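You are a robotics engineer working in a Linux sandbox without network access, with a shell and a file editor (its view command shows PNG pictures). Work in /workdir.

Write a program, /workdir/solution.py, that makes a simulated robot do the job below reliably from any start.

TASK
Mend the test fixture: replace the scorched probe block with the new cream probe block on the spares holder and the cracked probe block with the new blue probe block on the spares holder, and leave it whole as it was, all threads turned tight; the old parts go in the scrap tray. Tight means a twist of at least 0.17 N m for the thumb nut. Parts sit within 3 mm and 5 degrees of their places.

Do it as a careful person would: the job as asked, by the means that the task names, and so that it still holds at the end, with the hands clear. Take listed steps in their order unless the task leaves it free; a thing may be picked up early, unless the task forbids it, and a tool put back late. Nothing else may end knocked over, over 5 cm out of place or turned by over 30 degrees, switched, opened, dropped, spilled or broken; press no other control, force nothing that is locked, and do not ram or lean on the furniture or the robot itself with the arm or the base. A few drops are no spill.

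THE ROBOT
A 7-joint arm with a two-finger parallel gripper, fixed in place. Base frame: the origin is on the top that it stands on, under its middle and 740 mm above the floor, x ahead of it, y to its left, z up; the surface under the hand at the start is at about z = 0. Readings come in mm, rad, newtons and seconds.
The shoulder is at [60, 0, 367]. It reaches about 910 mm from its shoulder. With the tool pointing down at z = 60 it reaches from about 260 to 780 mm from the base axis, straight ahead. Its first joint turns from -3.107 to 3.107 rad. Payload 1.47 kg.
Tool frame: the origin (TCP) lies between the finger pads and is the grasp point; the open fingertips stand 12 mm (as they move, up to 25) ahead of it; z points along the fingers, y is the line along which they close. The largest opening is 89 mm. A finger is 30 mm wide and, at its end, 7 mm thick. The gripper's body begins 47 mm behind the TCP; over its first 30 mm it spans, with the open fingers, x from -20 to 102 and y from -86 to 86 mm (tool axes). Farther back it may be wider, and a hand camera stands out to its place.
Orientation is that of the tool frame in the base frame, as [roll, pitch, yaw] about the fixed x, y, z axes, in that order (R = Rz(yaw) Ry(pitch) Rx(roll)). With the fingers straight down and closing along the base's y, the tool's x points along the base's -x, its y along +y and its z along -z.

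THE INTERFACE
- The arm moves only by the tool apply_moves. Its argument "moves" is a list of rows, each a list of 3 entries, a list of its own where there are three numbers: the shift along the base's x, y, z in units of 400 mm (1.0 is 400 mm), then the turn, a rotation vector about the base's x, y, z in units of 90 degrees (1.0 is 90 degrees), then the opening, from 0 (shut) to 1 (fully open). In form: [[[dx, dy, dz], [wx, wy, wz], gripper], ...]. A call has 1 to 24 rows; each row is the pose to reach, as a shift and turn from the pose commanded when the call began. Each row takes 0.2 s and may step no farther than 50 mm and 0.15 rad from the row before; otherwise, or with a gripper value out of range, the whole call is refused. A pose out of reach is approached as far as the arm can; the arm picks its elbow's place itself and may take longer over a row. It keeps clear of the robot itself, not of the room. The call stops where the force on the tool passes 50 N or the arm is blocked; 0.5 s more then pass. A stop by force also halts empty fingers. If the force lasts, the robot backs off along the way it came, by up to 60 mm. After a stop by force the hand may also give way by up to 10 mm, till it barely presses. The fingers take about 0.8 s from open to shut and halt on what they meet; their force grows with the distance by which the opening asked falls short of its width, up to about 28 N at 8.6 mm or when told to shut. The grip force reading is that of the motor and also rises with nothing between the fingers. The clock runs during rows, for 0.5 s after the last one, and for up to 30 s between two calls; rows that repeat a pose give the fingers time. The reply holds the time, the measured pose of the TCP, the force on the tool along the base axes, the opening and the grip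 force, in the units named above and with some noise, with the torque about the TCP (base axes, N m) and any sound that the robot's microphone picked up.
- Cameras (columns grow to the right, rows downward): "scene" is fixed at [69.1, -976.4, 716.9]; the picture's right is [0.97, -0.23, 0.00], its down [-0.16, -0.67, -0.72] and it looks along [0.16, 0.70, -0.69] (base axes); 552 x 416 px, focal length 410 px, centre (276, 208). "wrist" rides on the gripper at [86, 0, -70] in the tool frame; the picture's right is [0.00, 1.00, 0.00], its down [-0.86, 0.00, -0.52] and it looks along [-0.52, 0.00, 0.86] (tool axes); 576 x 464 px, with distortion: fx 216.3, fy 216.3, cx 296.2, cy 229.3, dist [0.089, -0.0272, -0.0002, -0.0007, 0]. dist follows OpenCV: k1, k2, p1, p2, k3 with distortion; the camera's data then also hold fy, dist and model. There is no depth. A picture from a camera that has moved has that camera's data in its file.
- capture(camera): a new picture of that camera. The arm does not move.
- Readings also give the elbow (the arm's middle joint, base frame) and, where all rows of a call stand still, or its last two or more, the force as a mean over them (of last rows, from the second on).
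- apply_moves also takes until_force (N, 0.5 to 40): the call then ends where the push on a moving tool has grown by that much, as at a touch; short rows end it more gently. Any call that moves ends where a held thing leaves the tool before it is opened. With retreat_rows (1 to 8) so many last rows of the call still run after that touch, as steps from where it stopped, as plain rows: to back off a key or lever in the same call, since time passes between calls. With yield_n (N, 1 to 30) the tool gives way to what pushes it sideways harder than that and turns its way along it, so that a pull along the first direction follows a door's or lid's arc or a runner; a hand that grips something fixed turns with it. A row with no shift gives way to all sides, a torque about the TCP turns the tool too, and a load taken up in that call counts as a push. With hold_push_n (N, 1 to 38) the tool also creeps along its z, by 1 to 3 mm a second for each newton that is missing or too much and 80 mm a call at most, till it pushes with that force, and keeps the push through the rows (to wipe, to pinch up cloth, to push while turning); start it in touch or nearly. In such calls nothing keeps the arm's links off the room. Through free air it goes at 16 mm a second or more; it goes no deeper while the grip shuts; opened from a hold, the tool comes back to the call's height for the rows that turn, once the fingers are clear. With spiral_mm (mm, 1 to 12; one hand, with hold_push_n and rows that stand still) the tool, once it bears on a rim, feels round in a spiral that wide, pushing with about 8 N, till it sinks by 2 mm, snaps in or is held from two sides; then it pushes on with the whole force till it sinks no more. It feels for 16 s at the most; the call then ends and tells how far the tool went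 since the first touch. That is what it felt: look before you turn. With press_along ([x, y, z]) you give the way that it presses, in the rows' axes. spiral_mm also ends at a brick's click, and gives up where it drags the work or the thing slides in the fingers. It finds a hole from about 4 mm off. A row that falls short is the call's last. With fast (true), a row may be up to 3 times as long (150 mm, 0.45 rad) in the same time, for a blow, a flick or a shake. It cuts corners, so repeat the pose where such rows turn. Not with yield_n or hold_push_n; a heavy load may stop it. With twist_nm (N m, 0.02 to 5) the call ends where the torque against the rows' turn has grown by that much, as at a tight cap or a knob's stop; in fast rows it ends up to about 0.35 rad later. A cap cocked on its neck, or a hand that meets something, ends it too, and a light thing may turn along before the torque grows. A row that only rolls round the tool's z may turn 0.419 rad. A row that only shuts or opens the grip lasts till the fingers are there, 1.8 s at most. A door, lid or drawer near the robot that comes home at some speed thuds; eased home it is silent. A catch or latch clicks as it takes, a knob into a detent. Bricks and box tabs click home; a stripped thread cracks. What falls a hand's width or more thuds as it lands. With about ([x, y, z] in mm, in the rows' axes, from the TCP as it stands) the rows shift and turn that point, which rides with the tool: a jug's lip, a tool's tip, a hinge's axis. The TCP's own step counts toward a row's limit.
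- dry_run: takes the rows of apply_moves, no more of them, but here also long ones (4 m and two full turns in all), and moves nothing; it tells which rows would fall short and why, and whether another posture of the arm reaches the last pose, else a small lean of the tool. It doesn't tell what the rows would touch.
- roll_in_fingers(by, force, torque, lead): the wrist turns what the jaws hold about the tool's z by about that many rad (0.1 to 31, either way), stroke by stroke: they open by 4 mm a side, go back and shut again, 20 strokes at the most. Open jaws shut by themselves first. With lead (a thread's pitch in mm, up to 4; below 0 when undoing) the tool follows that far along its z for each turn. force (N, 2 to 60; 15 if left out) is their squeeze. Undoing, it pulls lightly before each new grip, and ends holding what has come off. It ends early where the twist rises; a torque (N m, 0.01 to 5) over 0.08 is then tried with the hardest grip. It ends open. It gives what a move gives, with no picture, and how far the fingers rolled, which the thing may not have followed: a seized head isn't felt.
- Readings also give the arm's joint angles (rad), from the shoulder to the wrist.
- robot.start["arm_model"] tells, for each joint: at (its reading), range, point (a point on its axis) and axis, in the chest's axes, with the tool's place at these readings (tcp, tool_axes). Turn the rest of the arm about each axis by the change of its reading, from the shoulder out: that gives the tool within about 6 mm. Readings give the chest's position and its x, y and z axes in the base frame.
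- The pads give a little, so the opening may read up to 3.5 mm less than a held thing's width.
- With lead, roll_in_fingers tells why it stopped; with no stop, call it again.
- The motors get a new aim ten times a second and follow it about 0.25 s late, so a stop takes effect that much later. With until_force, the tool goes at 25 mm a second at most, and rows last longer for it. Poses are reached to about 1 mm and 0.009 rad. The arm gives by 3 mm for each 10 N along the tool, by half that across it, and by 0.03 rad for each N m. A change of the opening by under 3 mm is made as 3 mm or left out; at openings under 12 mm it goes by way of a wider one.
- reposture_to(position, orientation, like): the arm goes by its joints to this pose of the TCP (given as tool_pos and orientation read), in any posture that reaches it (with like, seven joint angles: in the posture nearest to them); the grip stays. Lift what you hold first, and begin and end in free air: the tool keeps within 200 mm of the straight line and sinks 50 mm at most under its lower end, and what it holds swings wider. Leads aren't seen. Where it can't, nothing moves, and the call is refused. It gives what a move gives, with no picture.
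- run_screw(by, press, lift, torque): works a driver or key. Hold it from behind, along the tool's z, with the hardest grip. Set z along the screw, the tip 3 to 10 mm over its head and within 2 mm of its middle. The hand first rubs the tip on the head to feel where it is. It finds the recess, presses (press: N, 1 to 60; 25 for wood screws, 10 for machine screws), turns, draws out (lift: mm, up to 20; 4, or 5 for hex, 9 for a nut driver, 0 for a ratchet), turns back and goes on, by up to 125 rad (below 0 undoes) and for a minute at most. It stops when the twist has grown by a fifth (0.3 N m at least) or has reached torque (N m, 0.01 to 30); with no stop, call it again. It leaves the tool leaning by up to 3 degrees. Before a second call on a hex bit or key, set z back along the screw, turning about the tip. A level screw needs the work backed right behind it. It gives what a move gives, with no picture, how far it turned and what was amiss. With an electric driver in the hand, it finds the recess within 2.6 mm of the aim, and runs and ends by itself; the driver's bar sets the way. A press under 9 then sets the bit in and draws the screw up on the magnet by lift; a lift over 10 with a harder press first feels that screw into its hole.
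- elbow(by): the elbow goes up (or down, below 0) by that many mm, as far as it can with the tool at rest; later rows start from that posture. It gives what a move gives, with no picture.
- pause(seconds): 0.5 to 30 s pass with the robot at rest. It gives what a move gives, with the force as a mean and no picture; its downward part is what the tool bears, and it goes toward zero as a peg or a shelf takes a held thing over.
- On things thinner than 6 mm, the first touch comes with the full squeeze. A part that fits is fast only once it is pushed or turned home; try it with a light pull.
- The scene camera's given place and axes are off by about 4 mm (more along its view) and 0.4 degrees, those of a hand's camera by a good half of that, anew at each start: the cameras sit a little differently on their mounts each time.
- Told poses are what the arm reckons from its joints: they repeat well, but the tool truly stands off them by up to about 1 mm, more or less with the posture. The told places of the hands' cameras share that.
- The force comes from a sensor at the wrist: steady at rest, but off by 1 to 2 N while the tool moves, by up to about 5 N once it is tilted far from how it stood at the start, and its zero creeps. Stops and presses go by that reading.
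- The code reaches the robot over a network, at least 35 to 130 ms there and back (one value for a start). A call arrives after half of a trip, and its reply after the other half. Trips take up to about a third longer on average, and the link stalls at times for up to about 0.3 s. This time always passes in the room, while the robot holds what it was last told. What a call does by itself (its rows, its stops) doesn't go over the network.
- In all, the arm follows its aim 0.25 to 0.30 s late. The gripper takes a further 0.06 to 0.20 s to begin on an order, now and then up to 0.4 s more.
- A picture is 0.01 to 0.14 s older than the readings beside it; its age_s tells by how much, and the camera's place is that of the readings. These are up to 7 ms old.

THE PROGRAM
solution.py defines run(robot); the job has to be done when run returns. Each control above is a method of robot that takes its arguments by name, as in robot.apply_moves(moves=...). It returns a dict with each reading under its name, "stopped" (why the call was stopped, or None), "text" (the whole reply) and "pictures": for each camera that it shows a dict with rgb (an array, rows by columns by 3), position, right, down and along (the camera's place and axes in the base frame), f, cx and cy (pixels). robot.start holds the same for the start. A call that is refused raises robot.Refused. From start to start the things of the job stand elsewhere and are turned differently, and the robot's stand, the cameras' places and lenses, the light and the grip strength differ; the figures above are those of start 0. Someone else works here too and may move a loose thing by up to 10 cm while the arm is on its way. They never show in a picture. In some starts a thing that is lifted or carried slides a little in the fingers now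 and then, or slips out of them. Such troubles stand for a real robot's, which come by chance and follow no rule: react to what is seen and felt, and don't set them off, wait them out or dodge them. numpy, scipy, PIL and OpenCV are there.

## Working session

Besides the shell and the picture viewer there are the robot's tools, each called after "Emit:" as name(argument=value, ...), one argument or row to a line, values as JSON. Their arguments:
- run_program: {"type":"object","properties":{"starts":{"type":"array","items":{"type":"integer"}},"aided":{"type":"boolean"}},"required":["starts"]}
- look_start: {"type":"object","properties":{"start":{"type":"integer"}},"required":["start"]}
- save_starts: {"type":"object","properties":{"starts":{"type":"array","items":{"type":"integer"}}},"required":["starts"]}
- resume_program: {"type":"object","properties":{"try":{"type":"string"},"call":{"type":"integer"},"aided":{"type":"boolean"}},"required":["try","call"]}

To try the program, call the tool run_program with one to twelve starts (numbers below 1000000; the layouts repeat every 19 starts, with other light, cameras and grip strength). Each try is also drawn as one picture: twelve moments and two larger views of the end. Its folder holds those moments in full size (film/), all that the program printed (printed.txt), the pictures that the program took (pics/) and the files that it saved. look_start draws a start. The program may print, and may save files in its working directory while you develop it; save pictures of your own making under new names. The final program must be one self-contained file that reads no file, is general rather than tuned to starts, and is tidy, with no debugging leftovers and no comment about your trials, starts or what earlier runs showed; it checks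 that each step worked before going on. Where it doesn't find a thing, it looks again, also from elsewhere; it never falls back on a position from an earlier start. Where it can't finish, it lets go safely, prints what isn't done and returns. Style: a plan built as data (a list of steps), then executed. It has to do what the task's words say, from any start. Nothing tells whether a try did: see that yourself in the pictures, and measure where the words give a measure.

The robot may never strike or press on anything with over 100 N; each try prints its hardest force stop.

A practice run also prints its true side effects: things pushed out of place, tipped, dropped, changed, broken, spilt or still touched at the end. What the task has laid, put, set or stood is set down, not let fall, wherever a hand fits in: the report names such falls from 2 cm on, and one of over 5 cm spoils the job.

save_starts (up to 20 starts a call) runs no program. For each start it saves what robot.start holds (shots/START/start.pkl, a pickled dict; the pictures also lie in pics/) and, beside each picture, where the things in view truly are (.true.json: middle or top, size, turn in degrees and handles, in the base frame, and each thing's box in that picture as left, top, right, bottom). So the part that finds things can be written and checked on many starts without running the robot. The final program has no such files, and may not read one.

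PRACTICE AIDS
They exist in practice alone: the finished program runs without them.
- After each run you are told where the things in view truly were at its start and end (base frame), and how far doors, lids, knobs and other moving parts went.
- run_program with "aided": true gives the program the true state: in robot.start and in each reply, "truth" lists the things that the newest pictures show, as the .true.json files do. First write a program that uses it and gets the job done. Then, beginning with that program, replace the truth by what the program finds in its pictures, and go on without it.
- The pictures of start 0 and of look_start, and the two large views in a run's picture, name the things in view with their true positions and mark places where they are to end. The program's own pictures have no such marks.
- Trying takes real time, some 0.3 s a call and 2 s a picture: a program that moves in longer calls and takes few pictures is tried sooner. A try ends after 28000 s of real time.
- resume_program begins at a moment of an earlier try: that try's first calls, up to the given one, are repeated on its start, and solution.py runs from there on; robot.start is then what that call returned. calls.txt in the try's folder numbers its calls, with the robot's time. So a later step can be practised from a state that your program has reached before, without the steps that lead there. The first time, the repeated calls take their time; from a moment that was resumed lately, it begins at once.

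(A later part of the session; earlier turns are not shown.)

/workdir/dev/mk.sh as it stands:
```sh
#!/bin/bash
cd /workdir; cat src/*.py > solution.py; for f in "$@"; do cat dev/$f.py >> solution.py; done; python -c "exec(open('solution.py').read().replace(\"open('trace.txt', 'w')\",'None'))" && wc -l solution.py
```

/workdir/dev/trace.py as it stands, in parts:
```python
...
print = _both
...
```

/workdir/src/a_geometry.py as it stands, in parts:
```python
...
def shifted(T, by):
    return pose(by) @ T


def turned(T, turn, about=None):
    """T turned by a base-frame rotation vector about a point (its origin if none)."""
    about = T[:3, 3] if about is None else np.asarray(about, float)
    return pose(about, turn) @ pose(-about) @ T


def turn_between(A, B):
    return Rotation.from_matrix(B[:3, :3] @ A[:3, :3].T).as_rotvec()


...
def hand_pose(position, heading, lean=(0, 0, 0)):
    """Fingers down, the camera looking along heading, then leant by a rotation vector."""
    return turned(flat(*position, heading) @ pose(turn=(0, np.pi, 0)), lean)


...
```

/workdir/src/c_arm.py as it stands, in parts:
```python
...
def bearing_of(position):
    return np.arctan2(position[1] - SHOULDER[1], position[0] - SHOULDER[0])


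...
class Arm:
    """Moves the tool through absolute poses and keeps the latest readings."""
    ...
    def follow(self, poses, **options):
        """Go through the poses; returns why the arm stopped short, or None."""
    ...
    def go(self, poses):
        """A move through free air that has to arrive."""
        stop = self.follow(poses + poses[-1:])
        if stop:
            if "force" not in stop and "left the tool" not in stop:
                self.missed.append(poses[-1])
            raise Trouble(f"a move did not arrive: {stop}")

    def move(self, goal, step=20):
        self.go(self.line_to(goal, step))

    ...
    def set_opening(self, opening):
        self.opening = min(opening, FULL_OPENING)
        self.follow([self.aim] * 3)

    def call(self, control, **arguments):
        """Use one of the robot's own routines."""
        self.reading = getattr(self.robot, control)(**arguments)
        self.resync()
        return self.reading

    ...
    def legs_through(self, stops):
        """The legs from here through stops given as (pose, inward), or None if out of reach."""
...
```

```bash
cd /workdir; cat src/h_job.py; cat dev/trace.py
```

```text
# ------------------------------------------------------------------- the job

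TIGHT = 0.28
SEARCH = [(0, 0), (0, 0), (1, 0), (-1, 0), (0, 1), (0, -1), (1, 1), (-1, -1), (1, -1), (-1, 1)]


def in_place(part):
    """Whether a part sits in its place in the fixture, well within what is allowed."""
    home = nearest(part.home, part.kind.spins, part.pose)
    off = swing(part.pose[:3, 2], UP) if part.kind is NUT else turn_between(part.pose, home)
    return gap(part.pose, home) < 2 and norm(off) < np.radians(3.5)


def on_stud(nut):
    shift = (nut.pose - nut.home)[:3, 3]
    return norm(shift[:2]) < 4 and -3 < shift[2] < 14 and tilt_of(nut.pose) < 0.3


class Job(Handler):
    """The steps of the repair; each can be taken up again after a trouble."""

    def survey(self):
        """Find the fixture, the leaflet and the tray roughly; the arm steps aside if it hides them."""
        self.arm.raise_elbow()
        views = self.map_room()
        F = next((F for F in map(find_fixture, views) if F is not None), None)
        leaflet = None if F is None else find_leaflet(views[:1], F)
        tray = find_tray(views[:1])
        if leaflet is None or tray is None:
            roomy = CELLS[(self.room > 0.6 * self.room.max())]
            bearing = bearing_of(roomy[self.chance.integers(len(roomy))])
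            x, y = SHOULDER + 330 * np.array([np.cos(bearing), np.sin(bearing)])
            self.arm.move(shifted(self.arm.aim, UP * max(0, 400 - self.arm.aim[2, 3])))
            self.arm.go(self.arm.legs_through([(hand_pose((x, y, 400), bearing + np.pi), 0)])[0])
            raise Trouble("not everything is in view")
        self.fixture, self.leaflet, self.tray = F, leaflet, tray

    def measure_fixture(self):
        """Measure the fixture from four sides, and with it where the cameras truly sit."""
        rough = self.fixture
        F = find_fixture(self.look_at(carry(rough, (0, 0, PLATE_TOP)), 200))
        if F is None:
            raise Trouble("the fixture is not seen from above")
        self.parts = {"plate": Part(PLATE, "pale", F @ flat(0, 0, PLATE.seat))}
        for name, x in zip(("first nut", "second nut"), STUDS):
            self.parts[name] = Part(NUT, "red", F @ flat(x, 0, NUT.seat))
        self.fixture = F
        views = [self.look_at(carry(F, (0, 0, PLATE_TOP + 5)), 56, heading=yaw_of(F) + k * np.pi / 2)
                 for k in range(4)]
        seeds = pose_grid(F, (-4, 0, 4), (-4, 0, 4), (0, np.pi))
        F, mount, share = max((calibrate(closed_fixture(), seed, views) for seed in seeds),
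                              key=lambda result: result[2])
        colours = tab_colours(F, [view.moved(mount) for view in views])
        if not self.enough(share, 0.7) or sorted(colours) != ["blue", "blue", "cream", "cream"]:
            self.fixture = rough
            raise Trouble("the fixture's edges do not fit")
        self.fixture, self.mount = F, self.mount @ mount
        for part, (_, place) in zip(self.parts.values(), closed_fixture()[1:]):
            part.pose = part.home = F @ place
        for x, colour in zip(POCKETS, colours):
            self.parts[x] = Part(BLOCKS[colour], colour, F @ flat(x, 0, BLOCKS[colour].seat))
        for colour, kind in BLOCKS.items():
            self.parts[f"new {colour} block"] = Part(kind, colour)
        correction = F @ inv(nearest(rough, turns(2, 2), F))
        self.scene_camera, self.leaflet, self.tray = (
            correction @ T for T in (self.scene_camera, self.leaflet, self.tray))

    def locate(self, name):
        """The part of that name, found anew if it has been lost."""
        part = self.parts[name]
        if part.lost:
            self.find(part)
        return part

    def reach_nut(self, nut):
        """Put the open fingers round a nut that sits on its stud."""
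        planner = Planner(self, nut)
        route = planner.route(None, planner.grasps, [(pose(nut.pose[:3, 3]), 0)], True, [], 0)
        if not route:
            raise Trouble("the nut is out of reach")
        nut.pose = route[1]
        self.reach_round(nut, route[0])

    def unscrew(self, name):
        nut = self.locate(name)
        if self.held or not on_stud(nut):
            return
        self.reach_nut(nut)
        nut.home = pose((*nut.pose[:2, 3], NUT.seat))
        in_hand = inv(self.arm.tool) @ nut.pose
        for _ in range(20):
            stop = self.arm.stroke((*nut.home[:2, 3], self.arm.aim[2, 3]), -1, 0.6)
            nut.pose = self.arm.tool @ in_hand
            if "come off" in stop:
                self.arm.opening = 24 - PLAY
                return self.lift(nut)
            if "force" in stop:
                break
        nut.lost = True
        raise Trouble("the nut did not come off")

    def lay_aside(self, name):
        part = self.locate(name)
        fixture = [(self.fixture, prism) for prism in FIXTURE]
        if not self.held and clearance(carry(part.pose, part.kind.skin), fixture) > 15:
            return
        self.map_room()
        near = shifted(part.home, -110 * self.fixture[:3, 1])[:3, 3] * (1, 1, 0)
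        targets = [(T @ spin, cost + 0.5 * turn) for turn in (0, np.pi / 2)
                   for T, cost in self.free_places(part.kind, flat(0, 0, 0, yaw_of(self.fixture) + turn), near, 65)
                   for spin in part.kind.spins]
        if not targets:
            raise Trouble("there is no free place on the mat")
        self.set_down(self.bring(part, targets), 20)

    def look_into_pockets(self):
        F = self.fixture
        return [self.look_at(carry(F, (0, 0, 56)), 70, heading=yaw_of(F) + turn) for turn in (1, 2.1)]

    def tell_damaged(self):
        """Of each colour's blocks in the open fixture, the damaged one bears the red marks."""
        views, damaged = self.look_into_pockets(), {}
        for colour in BLOCKS:
            marks = {x: red_marks(self.parts[x].pose, views) for x in POCKETS if self.parts[x].colour == colour}
            damaged[colour] = max(marks, key=marks.get)
            if marks[damaged[colour]] < 5 + 2 * sorted(marks.values())[-2]:
                raise Trouble(f"the damaged {colour} block cannot be told from the sound one")
        for colour, name, looks in (("cream", "scorched block", "scorched"), ("blue", "cracked block", "blue")):
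            old = self.parts[name] = self.parts.pop(damaged[colour])
            self.parts[f"new {colour} block"].home, old.home = old.home, None
            old.damaged, old.colour = True, looks

    def see_tray(self):
        """Look where the tray stands now, and what lies in it."""
        inside = [part for part in self.parts.values()
                  if part is not self.held and part.pose is not None and self.in_tray(part)]
        rough = find_tray([self.look("scene")])
        spot = carry(self.tray if rough is None else rough, 20 * UP)
        views = [self.look_at(spot, 130, aside=50)]
        views.append(self.look_at(spot, 130, views, aside=50))
        tray = find_tray(views, [spot])
        if tray is None:
            raise Trouble("the tray is not to be seen")
        self.tray = tray
        for part in inside:
            if part.lost or not any(self.stays(part, view) for view in views):
                part.pose = shifted(tray, 15 * UP)
                self.find(part)

    def in_tray(self, part):
        return bool(np.all(np.abs(carry(inv(self.tray), part.pose[:3, 3])) < (55, 45, 45)))

    def scrap(self, name):
        block = self.locate(name)
        if not self.held:
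            self.see_tray()
            if self.in_tray(block):
                return
        target = self.bring(block, self.places_in_tray(block))
        tray, share = refit_tray(self.tray, [self.hover(target, 50)])
        if share < 0.3 or gap(tray, self.tray) > 5:
            self.see_tray()
            raise Trouble("the tray has moved")
        self.set_down(target, 40)

    def places_in_tray(self, block):
        """Poses on the tray's floor; those upright and square in one of its halves cost least."""
        things, places = self.things(block), []
        for rest, x, y, yaw in itertools.product(QUARTERS, (-40, -25, 0, 25, 40), (-20, 0, 20),
                                                 np.arange(12) * np.pi / 6):
            T = self.tray @ block.kind.resting(flat(0, 0, 0, yaw) @ rest, x, y, TRAY_FLOOR)
            room = clearance(carry(T, block.kind.shape.skin), things)
            if room > 5:
                off = norm([abs(x) - 25, y]) / 40 + 0.5 * abs(np.sin(yaw))
                places.append((T, 0.5 * tilt_of(rest) + off - min(room, 12) / 10))
        return places

    def insert(self, target, entry, step, depth):
        """Lower the held part over a rim so high above its target, trying round in steps till it sinks."""
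        for offset in SEARCH:
            aim = target @ pose((*step * np.array(offset), 0))
            self.hover(aim, entry + 5)
            if self.lower(aim, entry - 6, 4, 3) and (depth is None or self.lower(aim, -depth, 10, 6)):
                return
            self.arm.move(shifted(aim, (entry + 5) * UP) @ inv(self.in_hand), step=4)
        self.put_away()
        raise Trouble("the part does not go into its place")

    def seat(self, name):
        """Lower a block into its pocket or the plate over its studs, and let go."""
        part = self.locate(name)
        if not self.held and in_place(part):
            return
        entry, step = (STUD_TOP - PLATE_TOP + 8, 0.8) if part.kind is PLATE else (RIM_TOP - DECK_TOP, 1.5)
        target = self.bring(part, [(part.home @ spin, k * 3) for k, spin in enumerate(part.kind.spins)])
        self.insert(target, entry, step, 3)
        self.release(target)
        if not in_place(part):
            part.lost = True
            raise Trouble("the part does not sit in its place")

    def check_blocks(self):
        names = [name for name, part in self.parts.items() if part.kind in BLOCKS.values() and part.home is not None]
        for name in names:
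            self.seat(name)
        view = self.look_into_pockets()[-1]
        for name in names:
            self.confirm(self.parts[name], view)
            self.seat(name)

    def start_nut(self, nut):
        """Set a nut over the end of its stud, and leave the fingers open round it."""
        target = self.bring(nut, [(nut.home @ spin, 0) for spin in NUT.spins], square=True)
        self.insert(target, STUD_TOP - PLATE_TOP, 1.2, None)
        self.held = None
        self.arm.set_opening(24 + PLAY)

    def screw_on(self, name):
        nut = self.locate(name)
        if not self.held and on_stud(nut):
            self.reach_nut(nut)
        else:
            self.start_nut(nut)
        nut.lost, stops = True, []
        lowest = PLATE_TOP + tip_depth(24) + 2
        while len(stops) < 20 and sum("rose to the torque" in stop for stop in stops) < 2:
            stops.append(self.arm.stroke((*nut.home[:2, 3], max(lowest, self.arm.aim[2, 3])), 1, TIGHT))
        self.arm.opening = 24 + PLAY
        self.arm.move(backed(self.arm.aim, APPROACH), step=8)
        if "rose to the torque" not in stops[-1]:
            raise Trouble("the nut did not come tight")
        nut.pose, nut.lost = nut.home, False
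        self.confirm(nut, self.look(), ON_STUD)
        if not in_place(nut):
            self.unscrew(name)
            raise Trouble("the nut came tight above its seat")

    def stand_clear(self):
        self.look_at(carry(self.fixture, (0, -60, 0)), 280)

    def recover(self):
        """After a trouble: get the hand out of harm's way, and note a part that has slipped out."""
        arm = self.arm
        arm.call("pause", seconds=1)
        if self.note_slip() or not self.held and arm.opening < arm.width - 2:
            arm.set_opening(arm.width + PLAY)
        if arm.aim[2, 3] < 140:
            arm.follow(arm.line_to(shifted(arm.aim, 30 * UP), 6))
            arm.call("pause", seconds=1)
            self.note_slip()
        arm.raise_elbow()

    def let_go_here(self):
        """Lower what is held straight down till it rests on something, and let go."""
        drop = self.held.kind.lowest(self.arm.tool @ self.in_hand) + 5
        self.arm.feel(shifted(self.arm.aim, -drop * UP), 4, 0)
        self.release(None)

    def give_up(self):
        """Set down what is held, by whichever way works, and withdraw."""
        for way in (self.put_away, self.let_go_here, self.stand_clear):
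            try:
                self.note_slip()
                if self.held or way == self.stand_clear and self.fixture is not None:
                    way()
            except (Trouble, self.robot.Refused) as trouble:
                print(f"Trouble while withdrawing: {trouble}")


PLAN = [
    ("look over the bench", Job.survey),
    ("measure the fixture", Job.measure_fixture),
    ("find the new cream block", Job.locate, "new cream block"),
    ("find the new blue block", Job.locate, "new blue block"),
    ("unscrew the first thumb nut", Job.unscrew, "first nut"),
    ("lay the first thumb nut aside", Job.lay_aside, "first nut"),
    ("unscrew the second thumb nut", Job.unscrew, "second nut"),
    ("lay the second thumb nut aside", Job.lay_aside, "second nut"),
    ("lay the guide plate aside", Job.lay_aside, "plate"),
    ("tell the damaged blocks from the sound ones", Job.tell_damaged),
    ("put the scorched block in the scrap tray", Job.scrap, "scorched block"),
    ("fit the new cream block", Job.seat, "new cream block"),
    ("put the cracked block in the scrap tray", Job.scrap, "cracked block"),
    ("fit the new blue block", Job.seat, "new blue block"),
    ("check that all blocks sit in their pockets", Job.check_blocks),
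    ("put the guide plate back", Job.seat, "plate"),
    ("screw the first thumb nut tight", Job.screw_on, "first nut"),
    ("screw the second thumb nut tight", Job.screw_on, "second nut"),
    ("check that the scorched block lies in the tray", Job.scrap, "scorched block"),
    ("check that the cracked block lies in the tray", Job.scrap, "cracked block"),
    ("take the hand away", Job.stand_clear),
]
ATTEMPTS = 12


def run(robot):
    job = Job(robot)
    for index, (title, step, *arguments) in enumerate(PLAN):
        for attempt in range(ATTEMPTS):
            job.variety = 0.4 * max(0, attempt - 1)
            try:
                step(job, *arguments)
                print(f"Done: {title}")
                break
            except (Trouble, robot.Refused) as trouble:
                print(f"Trouble ({title}): {trouble}")
                job.recover()
        else:
            job.give_up()
            print("Not done: " + "; ".join(entry[0] for entry in PLAN[index:]))
            return
    print("The fixture is mended.")


# ---- development tracing (never part of the final program)
import pickle, time, traceback
np.set_printoptions(suppress=True, precision=1, linewidth=200)
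_n = [0]; _job = [None]; _log = open('trace.txt', 'w')
def P(*a):
    j = _job[0]; print(f"[{j.arm.reading['clock']:.0f} p{_n[0]}]" if j else '', *a, file=_log, flush=True)
_print = print
def _both(*a, **k):
    _print(*a, **k) if (k or not str(a[0]).startswith('Done')) else None
    if not k: P(*a)
print = _both
def D(T):
    j = _job[0]
    if j.fixture is not None: T = inv(j.fixture) @ T
    return f"{T[:3,3]} yaw {np.degrees(yaw_of(T)):.1f} tilt {np.degrees(tilt_of(T)):.1f}"
class _Spy:
    def __init__(s, r): s.r = r
    def __getattr__(s, k): return getattr(s.r, k)
    def capture(s, **k):
        s.last = s.r.capture(**k); return s.last
_look0 = Bench.look
def _look(self, camera="wrist"):
    _job[0] = self; v = _look0(self, camera)
    r = self.robot.last; picture = r["pictures"][camera]; _n[0] += 1; self.truth = r.get('truth')
    meta = {k: x for k, x in picture.items() if k != 'rgb'}
    pickle.dump(dict(png=cv2.imencode('.png', picture['rgb'])[1], pic=meta, tool=self.arm.tool, width=self.arm.width, camera=v.camera, truth=self.truth, joints=self.arm.reading['joint angles'],
                     fixture=self.fixture, leaflet=self.leaflet, tray=self.tray, in_hand=self.in_hand,
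                     held=[k for k, p in self.parts.items() if p is self.held],
                     parts={k: (p.pose, p.home, p.lost, p.colour) for k, p in self.parts.items()}), open(f'v{_n[0]:03d}.pkl', 'wb'))
    return v
Bench.look = _look
def _wrap(owner, name, show):
    f = owner[name] if isinstance(owner, dict) else getattr(owner, name)
    def g(*a, **k):
        t = time.process_time(); r = f(*a, **k); m = show(r, *a, **k)
        if m: P(name, m, f'({time.process_time()-t:.1f}s)' if time.process_time()-t > 1.5 else '')
        return r
    owner.__setitem__(name, g) if isinstance(owner, dict) else setattr(owner, name, g)
_G = globals()
_wrap(Search, 'result', lambda r, s, seeds: f"{s.colour} n{len(s.views)} s{len(seeds)} {D(r[0])} share {r[1]:.2f} lead {r[2]:.2f}")
_wrap(_G, 'calibrate', lambda r, *a: f"{r[0][:2,3]} {np.degrees(yaw_of(r[0])):.2f} {r[1][:3,3]} share {r[2]:.2f}")
_wrap(_G, 'find_tray', lambda r, *a: 'None' if r is None else D(r))
_wrap(_G, 'refit_tray', lambda r, T, v: f'{D(r[0])} share {r[1]:.2f} n{len(v)}' if T is _job[0].tray else '')
_wrap(_G, 'refit_held', lambda r, s, T, tool, v: f"d {(inv(tool)@r[0]-inv(tool)@T)[:3,3]} {np.degrees(turn_between(inv(tool)@T, inv(tool)@r[0]))} share {r[1]:.2f} kept {_kept[0]:.2f} at {D(r[0])}")
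_fit = fit
def fit(*a, **k):
    r = _fit(*a, **k)
    if len(a) == 5 and 'hiders' in k and a[3] == (5, 4, 3, 2, 1.5): P('confirm', D(r[0]), 'd', (r[0] - a[1])[:3, 3], f'share {r[1]:.2f}')
    if len(a) == 5 and a[4] is GRIPPED: _kept[0] = r[1]
    return r
_kept = [0]
_wrap(Arm, 'feel', lambda r, s, g, f, sl, **k: f"{r} short {(s.tool-g)[:3,3]} F {s.reading['contact_force']} M {s.reading['moment']} {(s.reading['stopped'] or '')[:50]}")
_wrap(Arm, 'call', lambda r, s, c, **k: f"{c} {k.get('by', '')} z {s.tool[2,3]:.1f} w {s.width} j {s.reading['joint angles']} {r['stopped']} { {x: r[x] for x in r if 'roll' in x} }")
_wrap(Arm, 'follow', lambda r, s, p, **k: f"{k} {r} at {D(s.tool)} w {s.width}" if (r and 'until_force' not in k) else '')
_wrap(Arm, 'set_opening', lambda r, s, o: f"{o:.1f} -> {s.width}")
_wrap(Planner, 'route', lambda r, s, st, g, t, sq, sg, n: f"stops {n} " + (f"w {r[0][1]} grasp {r[0][0][:3,3]} to {D(r[1])}" if r else 'None') if (not sg or n) and (r or n != 1 and n != 2) else '')
_run = run
_init = Bench.__init__
def _init2(s, r): _init(s, r); _job[0] = s
Bench.__init__ = _init2
def run(robot):
    try: _run(_Spy(robot))
    except Exception: print(traceback.format_exc())
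    _print('clock', _job[0].arm.reading['clock'], 'pictures', _n[0])
```

View /workdir/start0/pics/000_scene.png

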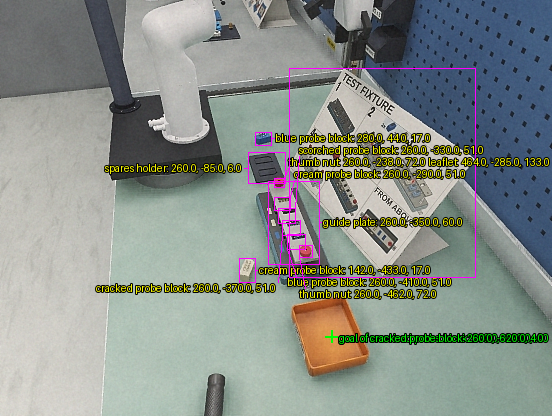

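```bash
cd /workdir; cat dev/t24.py; cat dev/t17.py; cat dev/base.py; cat dev/ed.py; ls runs | tail -30
```

```text
exec(open('/workdir/dev/t17.py').read().split("if __name__")[0])
import os,re
rng=np.random.default_rng(int(sys.argv[1])); N=int(sys.argv[2])
runs=[r for r in sorted(os.listdir('/workdir/runs')) if r[:3] in ('018','022','023')]
for run in runs[int(sys.argv[1])%2::2]:
    m=re.search(r'p(\d+)\] Done: put the scorched',open(f'/workdir/runs/{run}/trace.txt').read()); j=mapped(run,int(m.group(1)))
    j.parts['scorched block'].pose=j.tray@flat(-25,0,15); j.held=None; j.arm.opening=54
    p=j.parts['new cream block']; res=[]
    for k in range(N):
        while True:
            c=carry(j.fixture,(rng.uniform(-400,60),rng.uniform(-230,200),0)); rest=p.kind.rests[rng.choice(6,p=[.6,.12,.04,.12,.06,.06])]
            T=p.kind.resting(flat(0,0,0,rng.uniform(0,7))@rest,*c[:2]); cl=clearance(carry(T,p.kind.skin),j.things(p))
            if cl>-1 and (cl<6 or k%2) and 200<norm(c[:2])<700 and j.room_at(c)+50*(cl<6)>0: break
        p.pose=T; p.lost=False; t=time.time(); pl=Planner(j,p); tg=[(p.home,0)]
        n=0; r=pl.route(T,pl.grasps,tg,False,[],0)
        if not r:
            st=j.stages(p)
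            for n in (1,2,3):
                r=next(filter(None,(pl.route(T,pl.grasps,tg,False,s,n) for s in st)),None)
                if r: break
        ok=r is not None
        if ok: j.arm.opening=r[0][1]+PLAY; ok=j.path_to(backed(T@r[0][0],APPROACH)) is not None
        res.append(f"{n if ok else 'X'}({time.time()-t:.0f})")
        if not ok:
            near=min(j.things(p),key=lambda s:clearance(carry(T,p.kind.skin),[s]))
            print('   fail',run,'route' if r is None else 'path','base',T[:2,3],'r',round(norm(T[:2,3])),'fix',(inv(j.fixture)@T)[:3,3],'tilt',round(np.degrees(tilt_of(T))),'yaxis',(inv(j.fixture)@T)[:3,1],'cl',round(cl),np.ptp(near[1].corners,axis=0),flush=True)
    print(run,*res,flush=True)
exec(open('/workdir/dev/base.py').read())
def mapped(run,N):
    bare=None
    for n in range(1,N):
        v=R(run,n)
        if v.dist.any(): continue
        v2=R(run,n+1)
        j,_=JOB(run,n)
        if bare is not None: j.bare=bare
        it=iter([v,v2]); j.look=lambda c='wrist': next(it)
        j.map_room(); bare=j.bare; last=[v,v2]
    j,_=JOB(run,N); j.bare=bare; it=iter(last*99); j.look=lambda c='wrist': next(it); j.map_room()
    return j
if __name__=='__main__':
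  j=mapped('015_start18',50)
  p=j.parts['new cream block']; j.arm.opening=34; st=j.stages(p); print([s[0][0][:3,3] for s in st]); pl=Planner(j,p)
  for n in (1,2):
    for s in st:
      t=time.time(); print(n,pl.route(None,[(inv(j.in_hand),44,0)],[(p.home,0)],False,s,n) is not None,time.time()-t)
import glob,pickle,sys,time,json
for _f in sorted(glob.glob('/workdir/src/*.py')): exec(compile(open(_f).read(),_f,'exec'))
np.set_printoptions(suppress=True,linewidth=170,precision=2)
DS=sorted(glob.glob('/workdir/runs/01[12]_start*'))
def L(d,n): return pickle.load(open(f'{d}/{n}.pkl','rb'))
def V(r,mount=np.eye(4)):
    if 'dist' not in r['pic']: return View(r['pic'],told_camera(r['pic']))
    return View(r['pic'],told_camera(r['pic'])@mount,r['tool'],r['width'])
HAND_VIEW=[box(-30,30,-45,45,-60,-52)]
def truthF(d):
    for n in ('fix1','fix0','over0'):
        for t in L(d,n)['truth']:
            if t['name']=='guide plate': return flat(*t['centre'][:2],0,np.radians(t['yaw']))
def draw(view,items,scale=2,reach=2,crop=None,hiders=()):
    im=cv2.resize((view.rgb*(0.6+0.4*view.open[...,None]))[...,::-1].clip(0,255).astype(np.uint8),None,fx=scale,fy=scale,interpolation=cv2.INTER_CUBIC)
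    for sh,T in items:
        P,s,o,c=view.match(sh,T,reach,hiders=hiders)
        for uv,oo,cc in zip(view.project(P),o,c):
            cv2.circle(im,tuple(np.round(((uv+0.5)*scale-0.5)*16).astype(int)),16,(0,255,0) if cc>0.3 and abs(oo)<0.7 else (0,0,255),-1,cv2.LINE_AA,4)
    if crop is not None: im=im[crop[1]*scale:crop[3]*scale,crop[0]*scale:crop[2]*scale]
    return im
def grid(ims,cols,out):
    h=max(i.shape[0] for i in ims); w=max(i.shape[1] for i in ims); W=np.zeros((-(-len(ims)//cols)*h,cols*w,3),np.uint8)
    for k,i in enumerate(ims): W[k//cols*h:k//cols*h+i.shape[0],k%cols*w:k%cols*w+i.shape[1]]=i
    cv2.imwrite(out,W)
def classes(v):
    col=dict(mat=(0,120,0),cream=(0,255,255),blue=(255,80,0),red=(0,0,255),orange=(0,128,255),pale=(200,200,200))
    im=np.zeros(v.rgb.shape,np.float32)
    for k in ('mat','pale','blue','red','orange','cream'): f=v.field(k)[...,None]; im=im*(1-f)+f*np.array(col[k])
    return im.astype(np.uint8)
def S(i,cam='scene'): return pickle.load(open(f'/workdir/shots/{i}/start.pkl','rb'))['pictures'][cam]
def ST(i): return json.load(open(f'/workdir/shots/{i}/pics/000_scene.true.json'))['things']

def OLD(f,mount=np.eye(4)):
    d=pickle.load(open(f,'rb')); a=d['arm']; p=list(d['pictures'].values())[0]
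    T=pose(a['tool_pos'],Rotation.from_euler('xyz',a['orientation']).as_matrix())
    v=View(p,told_camera(p)@mount,T,a['gripper_width']); v.tool=T; return v
def calib(d):
    vs=[V(L(d,f'fix{k}')) for k in range(4)]
    return calibrate(closed_fixture(),truthF(d),vs)[:2]
def zoom(view,T,items,half=45,scale=3,hiders=()):
    c=np.round(view.project(T[:3,3])).astype(int); c=np.clip(c,half,np.array(view.rgb.shape[1::-1])-half)
    return draw(view,items,scale,crop=(c[0]-half,c[1]-half,c[0]+half,c[1]+half),hiders=hiders)
def R(run,n):
    d=pickle.load(open(glob.glob(f'/workdir/runs/{run}/v{n:03d}.pkl')[0],'rb')); p=dict(d['pic'],rgb=cv2.imdecode(d['png'],1))
    v=View(p,d['camera'] if 'camera' in d else told_camera(p)@d['mount'],*((d['tool'],d['width']) if 'dist' in p else ())); v.__dict__.update({k:d[k] for k in d if k not in('png','pic')}); v.raw=p['rgb']; return v
def kind_of(name,colour): return NUT if colour=='red' else PLATE if colour=='pale' else BLOCKS['blue' if colour=='blue' else 'cream']
class FakeRobot:
    class Refused(Exception): pass
    def __init__(s,i): s.start=pickle.load(open(f'/workdir/shots/{i%19}/start.pkl','rb'))
def JOB(run,n,start=None):
    v=R(run,n); start=int(glob.glob(f'/workdir/runs/{run}')[0].split('start')[1]) if start is None else start
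    j=Job(FakeRobot(start)); j.fixture,j.leaflet,j.tray=v.fixture,v.leaflet,v.tray
    for k,(T,h,lost,c) in v.parts.items():
        p=Part(kind_of(k,c),c,h); p.pose=T; p.lost=lost; j.parts[k]=p
        if k in v.held: j.held=p; j.in_hand=v.in_hand
    j.arm.aim=v.tool; j.arm.opening=v.width; q=j.arm.joints_for(v.tool)
    j.arm.reading=dict(j.arm.reading,tool_pos=v.tool[:3,3],orientation=Rotation.from_matrix(v.tool[:3,:3]).as_euler('xyz'),gripper_width=v.width); j.arm.reading['joint angles']=getattr(v,'joints',q); j.room[:]=200
    return j,v
def sub(f,a,b,n=1):
    f='/workdir/'+f; s=open(f).read(); assert s.count(a)>=1,(f,a); s=s.replace(a,b) if n==0 else s.replace(a,b,n); open(f,'w').write(s)
def between(f,a,b,new):
    f='/workdir/'+f; s=open(f).read(); i=s.index(a); j=s.index(b,i) if b else len(s); open(f,'w').write(s[:i]+new+s[j:])
A,B,C,D,E,F,G,H=['src/'+x+'.py' for x in 'a_geometry b_parts c_arm d_vision e_finding f_bench g_handling h_job'.split()]
014_start3
015_start0
015_start1
015_start18
015_start3
016_start0
017_start0
018_start0
018_start1
018_start18
019_start1
020_start1
021_start1
022_start21
022_start23
022_start25
022_start28
022_start31
022_start34
023_start21
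023_start22
023_start24
023_start26
023_start27
023_start29
023_start30
023_start32
023_start33
023_start35
023_start36
```

```bash
cd /workdir; dev/mk.sh trace; cat dev/tr.sh
```

```text
1788 solution.py
#!/bin/bash
# tr.sh run from-pattern lines [cols]
grep -v "set_opening\|feel True short \[\s*-\?0\.. *-\?0\.. *-\?0\..\]\|call pause\|call elbow" /workdir/runs/$1/trace.txt | awk -v p="$2" '$0~p{f=1} f' | head -${3:-60} | cut -c1-${4:-150}
```

Emit:
run_program(
  starts=[24,29],
  aided=true,
)

```text
start 24: the program ran to its end; ended at 1218 s after 415 calls; force stops 0; side effects: none; picture: runs/024_start24/film.png
truly, at the start (base frame, mm): cream probe block middle [424.0, 14.0, 51.0], turned -45.0 degrees; cream probe block middle [367.0, 212.0, 17.0], turned -121.0 degrees; blue probe block middle [497.0, 48.0, 17.0], turned -161.0 degrees; blue probe block middle [509.0, -71.0, 51.0], turned -45.0 degrees; guide plate middle [467.0, -28.0, 60.0], turned -45.0 degrees; thumb nut middle [387.0, 51.0, 72.0], turned -45.0 degrees; thumb nut middle [546.0, -107.0, 72.0], turned -45.0 degrees; scorched probe block middle [453.0, -14.0, 51.0], turned -45.0 degrees; cracked probe block middle [481.0, -42.0, 51.0], turned -45.0 degrees; scrap top [658.0, -219.0, 4.0], turned -45.0 degrees; spares holder middle [279.0, 159.0, 6.0], turned -45.0 degrees; leaflet middle [759.0, 72.0, 133.0], turned -27.0 degrees
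truly, at the end (base frame, mm): cream probe block middle [424.0, 14.0, 51.0], turned -45.0 degrees; cream probe block middle [453.0, -14.0, 51.0], turned -44.0 degrees; blue probe block middle [481.0, -42.0, 51.0], turned -45.0 degrees; blue probe block middle [509.0, -71.0, 51.0], turned -45.0 degrees; guide plate middle [468.0, -28.0, 60.0], turned -45.0 degrees; thumb nut middle [387.0, 51.0, 72.0], turned -112.0 degrees; thumb nut middle [546.0, -107.0, 72.0], turned -43.0 degrees; scorched probe block middle [676.0, -236.0, 21.0], turned -44.0 degrees; cracked probe block middle [641.0, -201.0, 21.0], turned -45.0 degrees; scrap top [658.0, -219.0, 4.0], turned -45.0 degrees; spares holder middle [279.0, 159.0, 6.0], turned -45.0 degrees; scrap tray middle [658.0, -219.0, 18.0], turned -45.0 degrees; leaflet middle [759.0, 72.0, 133.0], turned -27.0 degrees
The fixture is mended.
clock 1217.9 pictures 84

start 29: the program ran to its end; ended at 1180 s after 402 calls; force stops 0; side effects: none; picture: runs/024_start29/film.png
truly, at the start (base frame, mm): cream probe block middle [260.0, -340.0, 51.0], turned -90.0 degrees; cream probe block middle [337.0, -421.0, 17.0], turned -21.0 degrees; blue probe block middle [389.0, -244.0, 17.0], turned 43.0 degrees; blue probe block middle [260.0, -460.0, 51.0], turned -90.0 degrees; guide plate middle [260.0, -400.0, 60.0], turned -90.0 degrees; thumb nut middle [260.0, -288.0, 72.0], turned -90.0 degrees; thumb nut middle [260.0, -512.0, 72.0], turned -90.0 degrees; scorched probe block middle [260.0, -380.0, 51.0], turned -90.0 degrees; cracked probe block middle [260.0, -420.0, 51.0], turned -90.0 degrees; scrap top [260.0, -670.0, 4.0], turned -90.0 degrees; torch middle [30.0, -780.0, 22.0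], turned -103.0 degrees; scrap tray middle [260.0, -670.0, 18.0], turned -90.0 degrees
truly, at the end (base frame, mm): cream probe block middle [260.0, -340.0, 51.0], turned -90.0 degrees; cream probe block middle [260.0, -380.0, 51.0], turned -90.0 degrees; blue probe block middle [260.0, -420.0, 51.0], turned -90.0 degrees; blue probe block middle [260.0, -460.0, 51.0], turned -90.0 degrees; guide plate middle [261.0, -401.0, 60.0], turned -90.0 degrees; thumb nut middle [260.0, -288.0, 72.0], turned -111.0 degrees; thumb nut middle [260.0, -512.0, 72.0], turned -116.0 degrees; scorched probe block middle [260.0, -646.0, 21.0], turned -92.0 degrees; cracked probe block middle [261.0, -695.0, 21.0], turned -90.0 degrees; scrap top [260.0, -670.0, 4.0], turned -90.0 degrees; scrap tray middle [260.0, -670.0, 18.0], turned -90.0 degrees; spares holder middle [260.0, -135.0, 6.0], turned -90.0 degrees; leaflet middle [556.0, -415.0, 133.0], turned -94.0 degrees
The fixture is mended.
clock 1180.0 pictures 82
```

```bash
cd /workdir; tail -3 runs/024_start29/calls.txt; grep "roll_in_fingers 4" runs/024_start29/trace.txt | cut -c1-260 | tail -8
cat > dev/twist.py <<'EOF'


def run(robot):
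    arm = Arm(robot)
    for (x, y), sense in (((260, -288), 1), ((260, -512), -1)):
        arm.opening = 34
        up = hand_pose((x, y, 200), bearing_of((x, y)) - np.pi)
        for leg in arm.legs_through([(up, 0)]): arm.go(leg)
        arm.move(shifted(up, (0, 0, -108.5)), step=8)
        arm.set_opening(0); arm.call("pause", seconds=1)
        m0 = arm.reading["moment"][2]; T0 = arm.tool; out = []
        for k in range(1, 16):
            arm.follow([turned(T0, (0, 0, -sense * 0.012 * k))] * 3)
            out.append((round(-turn_between(T0, arm.tool)[2], 3), round(arm.reading["moment"][2] - m0, 3)))
            if abs(out[-1][1]) > 0.4: break
        print("tighten" if sense > 0 else "loosen", arm.width, out)
        arm.set_opening(34); arm.move(shifted(arm.aim, (0, 0, 100)), step=8)
EOF
dev/mk.sh twist
```

```text
400 1179.0 s apply_moves
401 1180.0 s apply_moves
402 1180.1 s capture
[1020 p74] call roll_in_fingers 4.0 z 97.5 w 35.9 j [-0.564, 0.77, -0.7, 1.868, 0.709, 0.771, 1.545] None {'fingers rolled': 3.997} 
[1037 p74] call roll_in_fingers 4.0 z 96.9 w 35.6 j [-0.56, 0.771, -0.703, 1.871, 0.707, 0.768, 1.541] None {'fingers rolled': 3.997} 
[1054 p74] call roll_in_fingers 4.0 z 96.5 w 35.1 j [-0.553, 0.768, -0.705, 1.88, 0.71, 0.756, 1.539] None {'fingers rolled': 3.997} 
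[1070 p74] call roll_in_fingers 4.0 z 96.9 w 34.8 j [-0.559, 0.768, -0.702, 1.876, 0.712, 0.759, 1.539] None {'fingers rolled': 3.997} 
[1087 p74] call roll_in_fingers 4.0 z 96.2 w 34.3 j [-0.562, 0.771, -0.702, 1.869, 0.71, 0.768, 1.539] None {'fingers rolled': 3.997} 
[1104 p74] call roll_in_fingers 4.0 z 96.3 w 34.3 j [-0.56, 0.775, -0.703, 1.868, 0.709, 0.77, 1.543] None {'fingers rolled': 3.997} 
[1128 p74] call roll_in_fingers 4.0 z 96.0 w 34.3 j [-0.972, 0.628, -0.239, 1.908, 0.244, 0.634, -0.644] the twist at the wrist rose to the torque asked for {'fingers rolled': 2.147} 
[1142 p74] call roll_in_fingers 4.0 z 95.8 w 34.3 j [-1.246, 0.611, 0.049, 1.916, -0.051, 0.613, -1.906] the twist at the wrist rose to the torque asked for {'fingers rolled': 0.017} 
1739 solution.py
```

Emit:
resume_program(
  try="024_start29",
  call=402,
  aided=true,
)

```text
start 29: the program ran to its end; ended at 1250 s after 42 calls; force stops 0; side effects: none; picture: runs/025_start29/film.png
truly, at the start (base frame, mm): cream probe block middle [260.0, -340.0, 51.0], turned -90.0 degrees; cream probe block middle [337.0, -421.0, 17.0], turned -21.0 degrees; blue probe block middle [389.0, -244.0, 17.0], turned 43.0 degrees; blue probe block middle [260.0, -460.0, 51.0], turned -90.0 degrees; guide plate middle [260.0, -400.0, 60.0], turned -90.0 degrees; thumb nut middle [260.0, -288.0, 72.0], turned -90.0 degrees; thumb nut middle [260.0, -512.0, 72.0], turned -90.0 degrees; scorched probe block middle [260.0, -380.0, 51.0], turned -90.0 degrees; cracked probe block middle [260.0, -420.0, 51.0], turned -90.0 degrees; scrap top [260.0, -670.0, 4.0], turned -90.0 degrees; torch middle [30.0, -780.0, 22.0], turned -103.0 degrees; scrap tray middle [260.0,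 -670.0, 18.0], turned -90.0 degrees
truly, at the end (base frame, mm): cream probe block middle [260.0, -340.0, 51.0], turned -90.0 degrees; cream probe block middle [260.0, -380.0, 51.0], turned -90.0 degrees; blue probe block middle [260.0, -420.0, 51.0], turned -90.0 degrees; blue probe block middle [260.0, -460.0, 51.0], turned -90.0 degrees; guide plate middle [261.0, -401.0, 60.0], turned -90.0 degrees; thumb nut middle [260.0, -288.0, 72.0], turned -118.0 degrees; thumb nut middle [260.0, -512.0, 72.0], turned -112.0 degrees; scorched probe block middle [260.0, -646.0, 21.0], turned -92.0 degrees; cracked probe block middle [261.0, -695.0, 21.0], turned -90.0 degrees; scrap top [260.0, -670.0, 4.0], turned -90.0 degrees; scrap tray middle [260.0, -670.0, 18.0], turned -90.0 degrees; leaflet middle [556.0, -415.0, 133.0], turned -94.0 degrees; torch middle [30.0, -780.0, 22.0], turned -103.0 degrees; spares holder middle [260.0, -135.0, 6.0], turned -90.0 degrees
tighten 23.7 [(np.float64(0.003), 0.24), (np.float64(0.024), 0.22), (np.float64(0.036), 0.25), (np.float64(0.048), 0.22), (np.float64(0.059), 0.27), (np.float64(0.074), 0.18), (np.float64(0.08), 0.19), (np.float64(0.09), 0.23), (np.float64(0.104), 0.29), (np.float64(0.116), 0.2), (np.float64(0.13), 0.24), (np.float64(0.146), 0.29), (np.float64(0.153), 0.29), (np.float64(0.167), 0.27), (np.float64(0.18), 0.26)]
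loosen 23.7 [(np.float64(-0.007), -0.14), (np.float64(-0.019), -0.25), (np.float64(-0.034), -0.16), (np.float64(-0.048), -0.2), (np.float64(-0.057), -0.18), (np.float64(-0.071), -0.16), (np.float64(-0.087), -0.11), (np.float64(-0.094), -0.26), (np.float64(-0.111), -0.19), (np.float64(-0.117), -0.21), (np.float64(-0.133), -0.16), (np.float64(-0.148), -0.14), (np.float64(-0.156), -0.08), (np.float64(-0.174), -0.16), (np.float64(-0.181), -0.09)]
```

```bash
cd /workdir; cat > dev/twist.py <<'EOF'


def run(robot):
    arm = Arm(robot)
    def mz(n=6):
        return np.mean([robot.pause(seconds=0.5)["moment"][2] for _ in range(n)])
    for (x, y), sense in (((260, -288), 1), ((260, -512), -1)):
        arm.opening = 34
        up = hand_pose((x, y, 200), bearing_of((x, y)) - np.pi + sense * 1.5)
        for leg in arm.legs_through([(up, 0)]): arm.go(leg)
        arm.move(shifted(up, (0, 0, -108.5)), step=8)
        m0 = mz(12); arm.set_opening(0)
        T0 = arm.tool; out = []
        for a in ([0.02, 0.04, 0.08] + list(np.arange(0.2, 3.0, 0.14)) if sense > 0 else np.arange(0.02, 0.9, 0.08)):
            arm.follow([turned(T0, (0, 0, -sense * a))] * 3); t = arm.reading["text"]
            out.append(f"{a:.2f}:{mz() - m0:.2f}")
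            if "crack" in t or "sound" in t: out.append(t[-200:])
        print("tighten" if sense > 0 else "loosen", arm.width, round(m0, 3), *out)
        arm.set_opening(34); arm.move(shifted(arm.aim, (0, 0, 100)), step=8)
    print(arm.reading["text"])
EOF
dev/mk.sh twist
```

```text
1742 solution.py
```

Emit:
resume_program(
  try="024_start29",
  call=402,
  aided=true,
)

```text
start 29: the program ran to its end; ended at 1498 s after 272 calls; force stops 0; side effects: none; picture: runs/026_start29/film.png
truly, at the start (base frame, mm): cream probe block middle [260.0, -340.0, 51.0], turned -90.0 degrees; cream probe block middle [337.0, -421.0, 17.0], turned -21.0 degrees; blue probe block middle [389.0, -244.0, 17.0], turned 43.0 degrees; blue probe block middle [260.0, -460.0, 51.0], turned -90.0 degrees; guide plate middle [260.0, -400.0, 60.0], turned -90.0 degrees; thumb nut middle [260.0, -288.0, 72.0], turned -90.0 degrees; thumb nut middle [260.0, -512.0, 72.0], turned -90.0 degrees; scorched probe block middle [260.0, -380.0, 51.0], turned -90.0 degrees; cracked probe block middle [260.0, -420.0, 51.0], turned -90.0 degrees; scrap top [260.0, -670.0, 4.0], turned -90.0 degrees; torch middle [30.0, -780.0, 22.0], turned -103.0 degrees; scrap tray middle [260.0, -670.0, 18.0], turned -90.0 degrees
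truly, at the end (base frame, mm): cream probe block middle [260.0, -340.0, 51.0], turned -90.0 degrees; cream probe block middle [260.0, -380.0, 51.0], turned -90.0 degrees; blue probe block middle [260.0, -420.0, 51.0], turned -90.0 degrees; blue probe block middle [260.0, -460.0, 51.0], turned -90.0 degrees; guide plate middle [261.0, -401.0, 60.0], turned -90.0 degrees; thumb nut middle [260.0, -288.0, 72.0], turned -132.0 degrees; thumb nut middle [260.0, -512.0, 72.0], turned -86.0 degrees; scorched probe block middle [260.0, -646.0, 21.0], turned -92.0 degrees; cracked probe block middle [261.0, -695.0, 21.0], turned -90.0 degrees; scrap top [260.0, -670.0, 4.0], turned -90.0 degrees; scrap tray middle [260.0, -670.0, 18.0], turned -90.0 degrees; leaflet middle [556.0, -415.0, 133.0], turned -94.0 degrees; spares holder middle [260.0, -135.0, 6.0], turned -90.0 degrees
tighten 23.9 0.0 0.02:0.12 0.04:0.07 0.08:0.08 0.20:0.03 0.34:-0.04 0.48:-0.10 0.62:0.11 0.76:0.15 0.90:0.19 1.04:0.13 1.18:0.10 1.32:0.01 1.46:-0.03 1.60:-0.02 1.74:0.15 1.88:0.15 2.02:0.05 2.16:0.03 2.30:-0.03 2.44:0.10 2.58:0.19 2.72:0.07 2.86:0.06
loosen 22.1 0.001 0.02:0.02 0.10:0.07 0.18:0.11 0.26:0.13 0.34:-0.05 0.42:-0.03 0.50:-0.00 0.58:0.04 0.66:-0.00 0.74:0.03 0.82:0.00
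clock: 1498.2
tool_pos: [260.6, -511.1, 191.9]
orientation: [-3.141, 0.0, -1.892]
contact_force: [-0.1, 0.5, 0.6]
moment: [-0.05, -0.03, 0.0]
gripper_width: 34.3
grasp_force: 0.1
joint angles: [-0.963, 0.436, -0.258, 1.887, 0.147, 0.838, 0.595]
elbow: [146.0, -147.0, 611.2]
joints allow a turn about the tool's z of: [2.967, -4.363]
chest position: [-0.0, -0.1, 367.0]
chest axes: [[1.0, 0.0, 0.0], [0.0, 1.0, 0.0], [0.0, 0.0, 1.0]]
```

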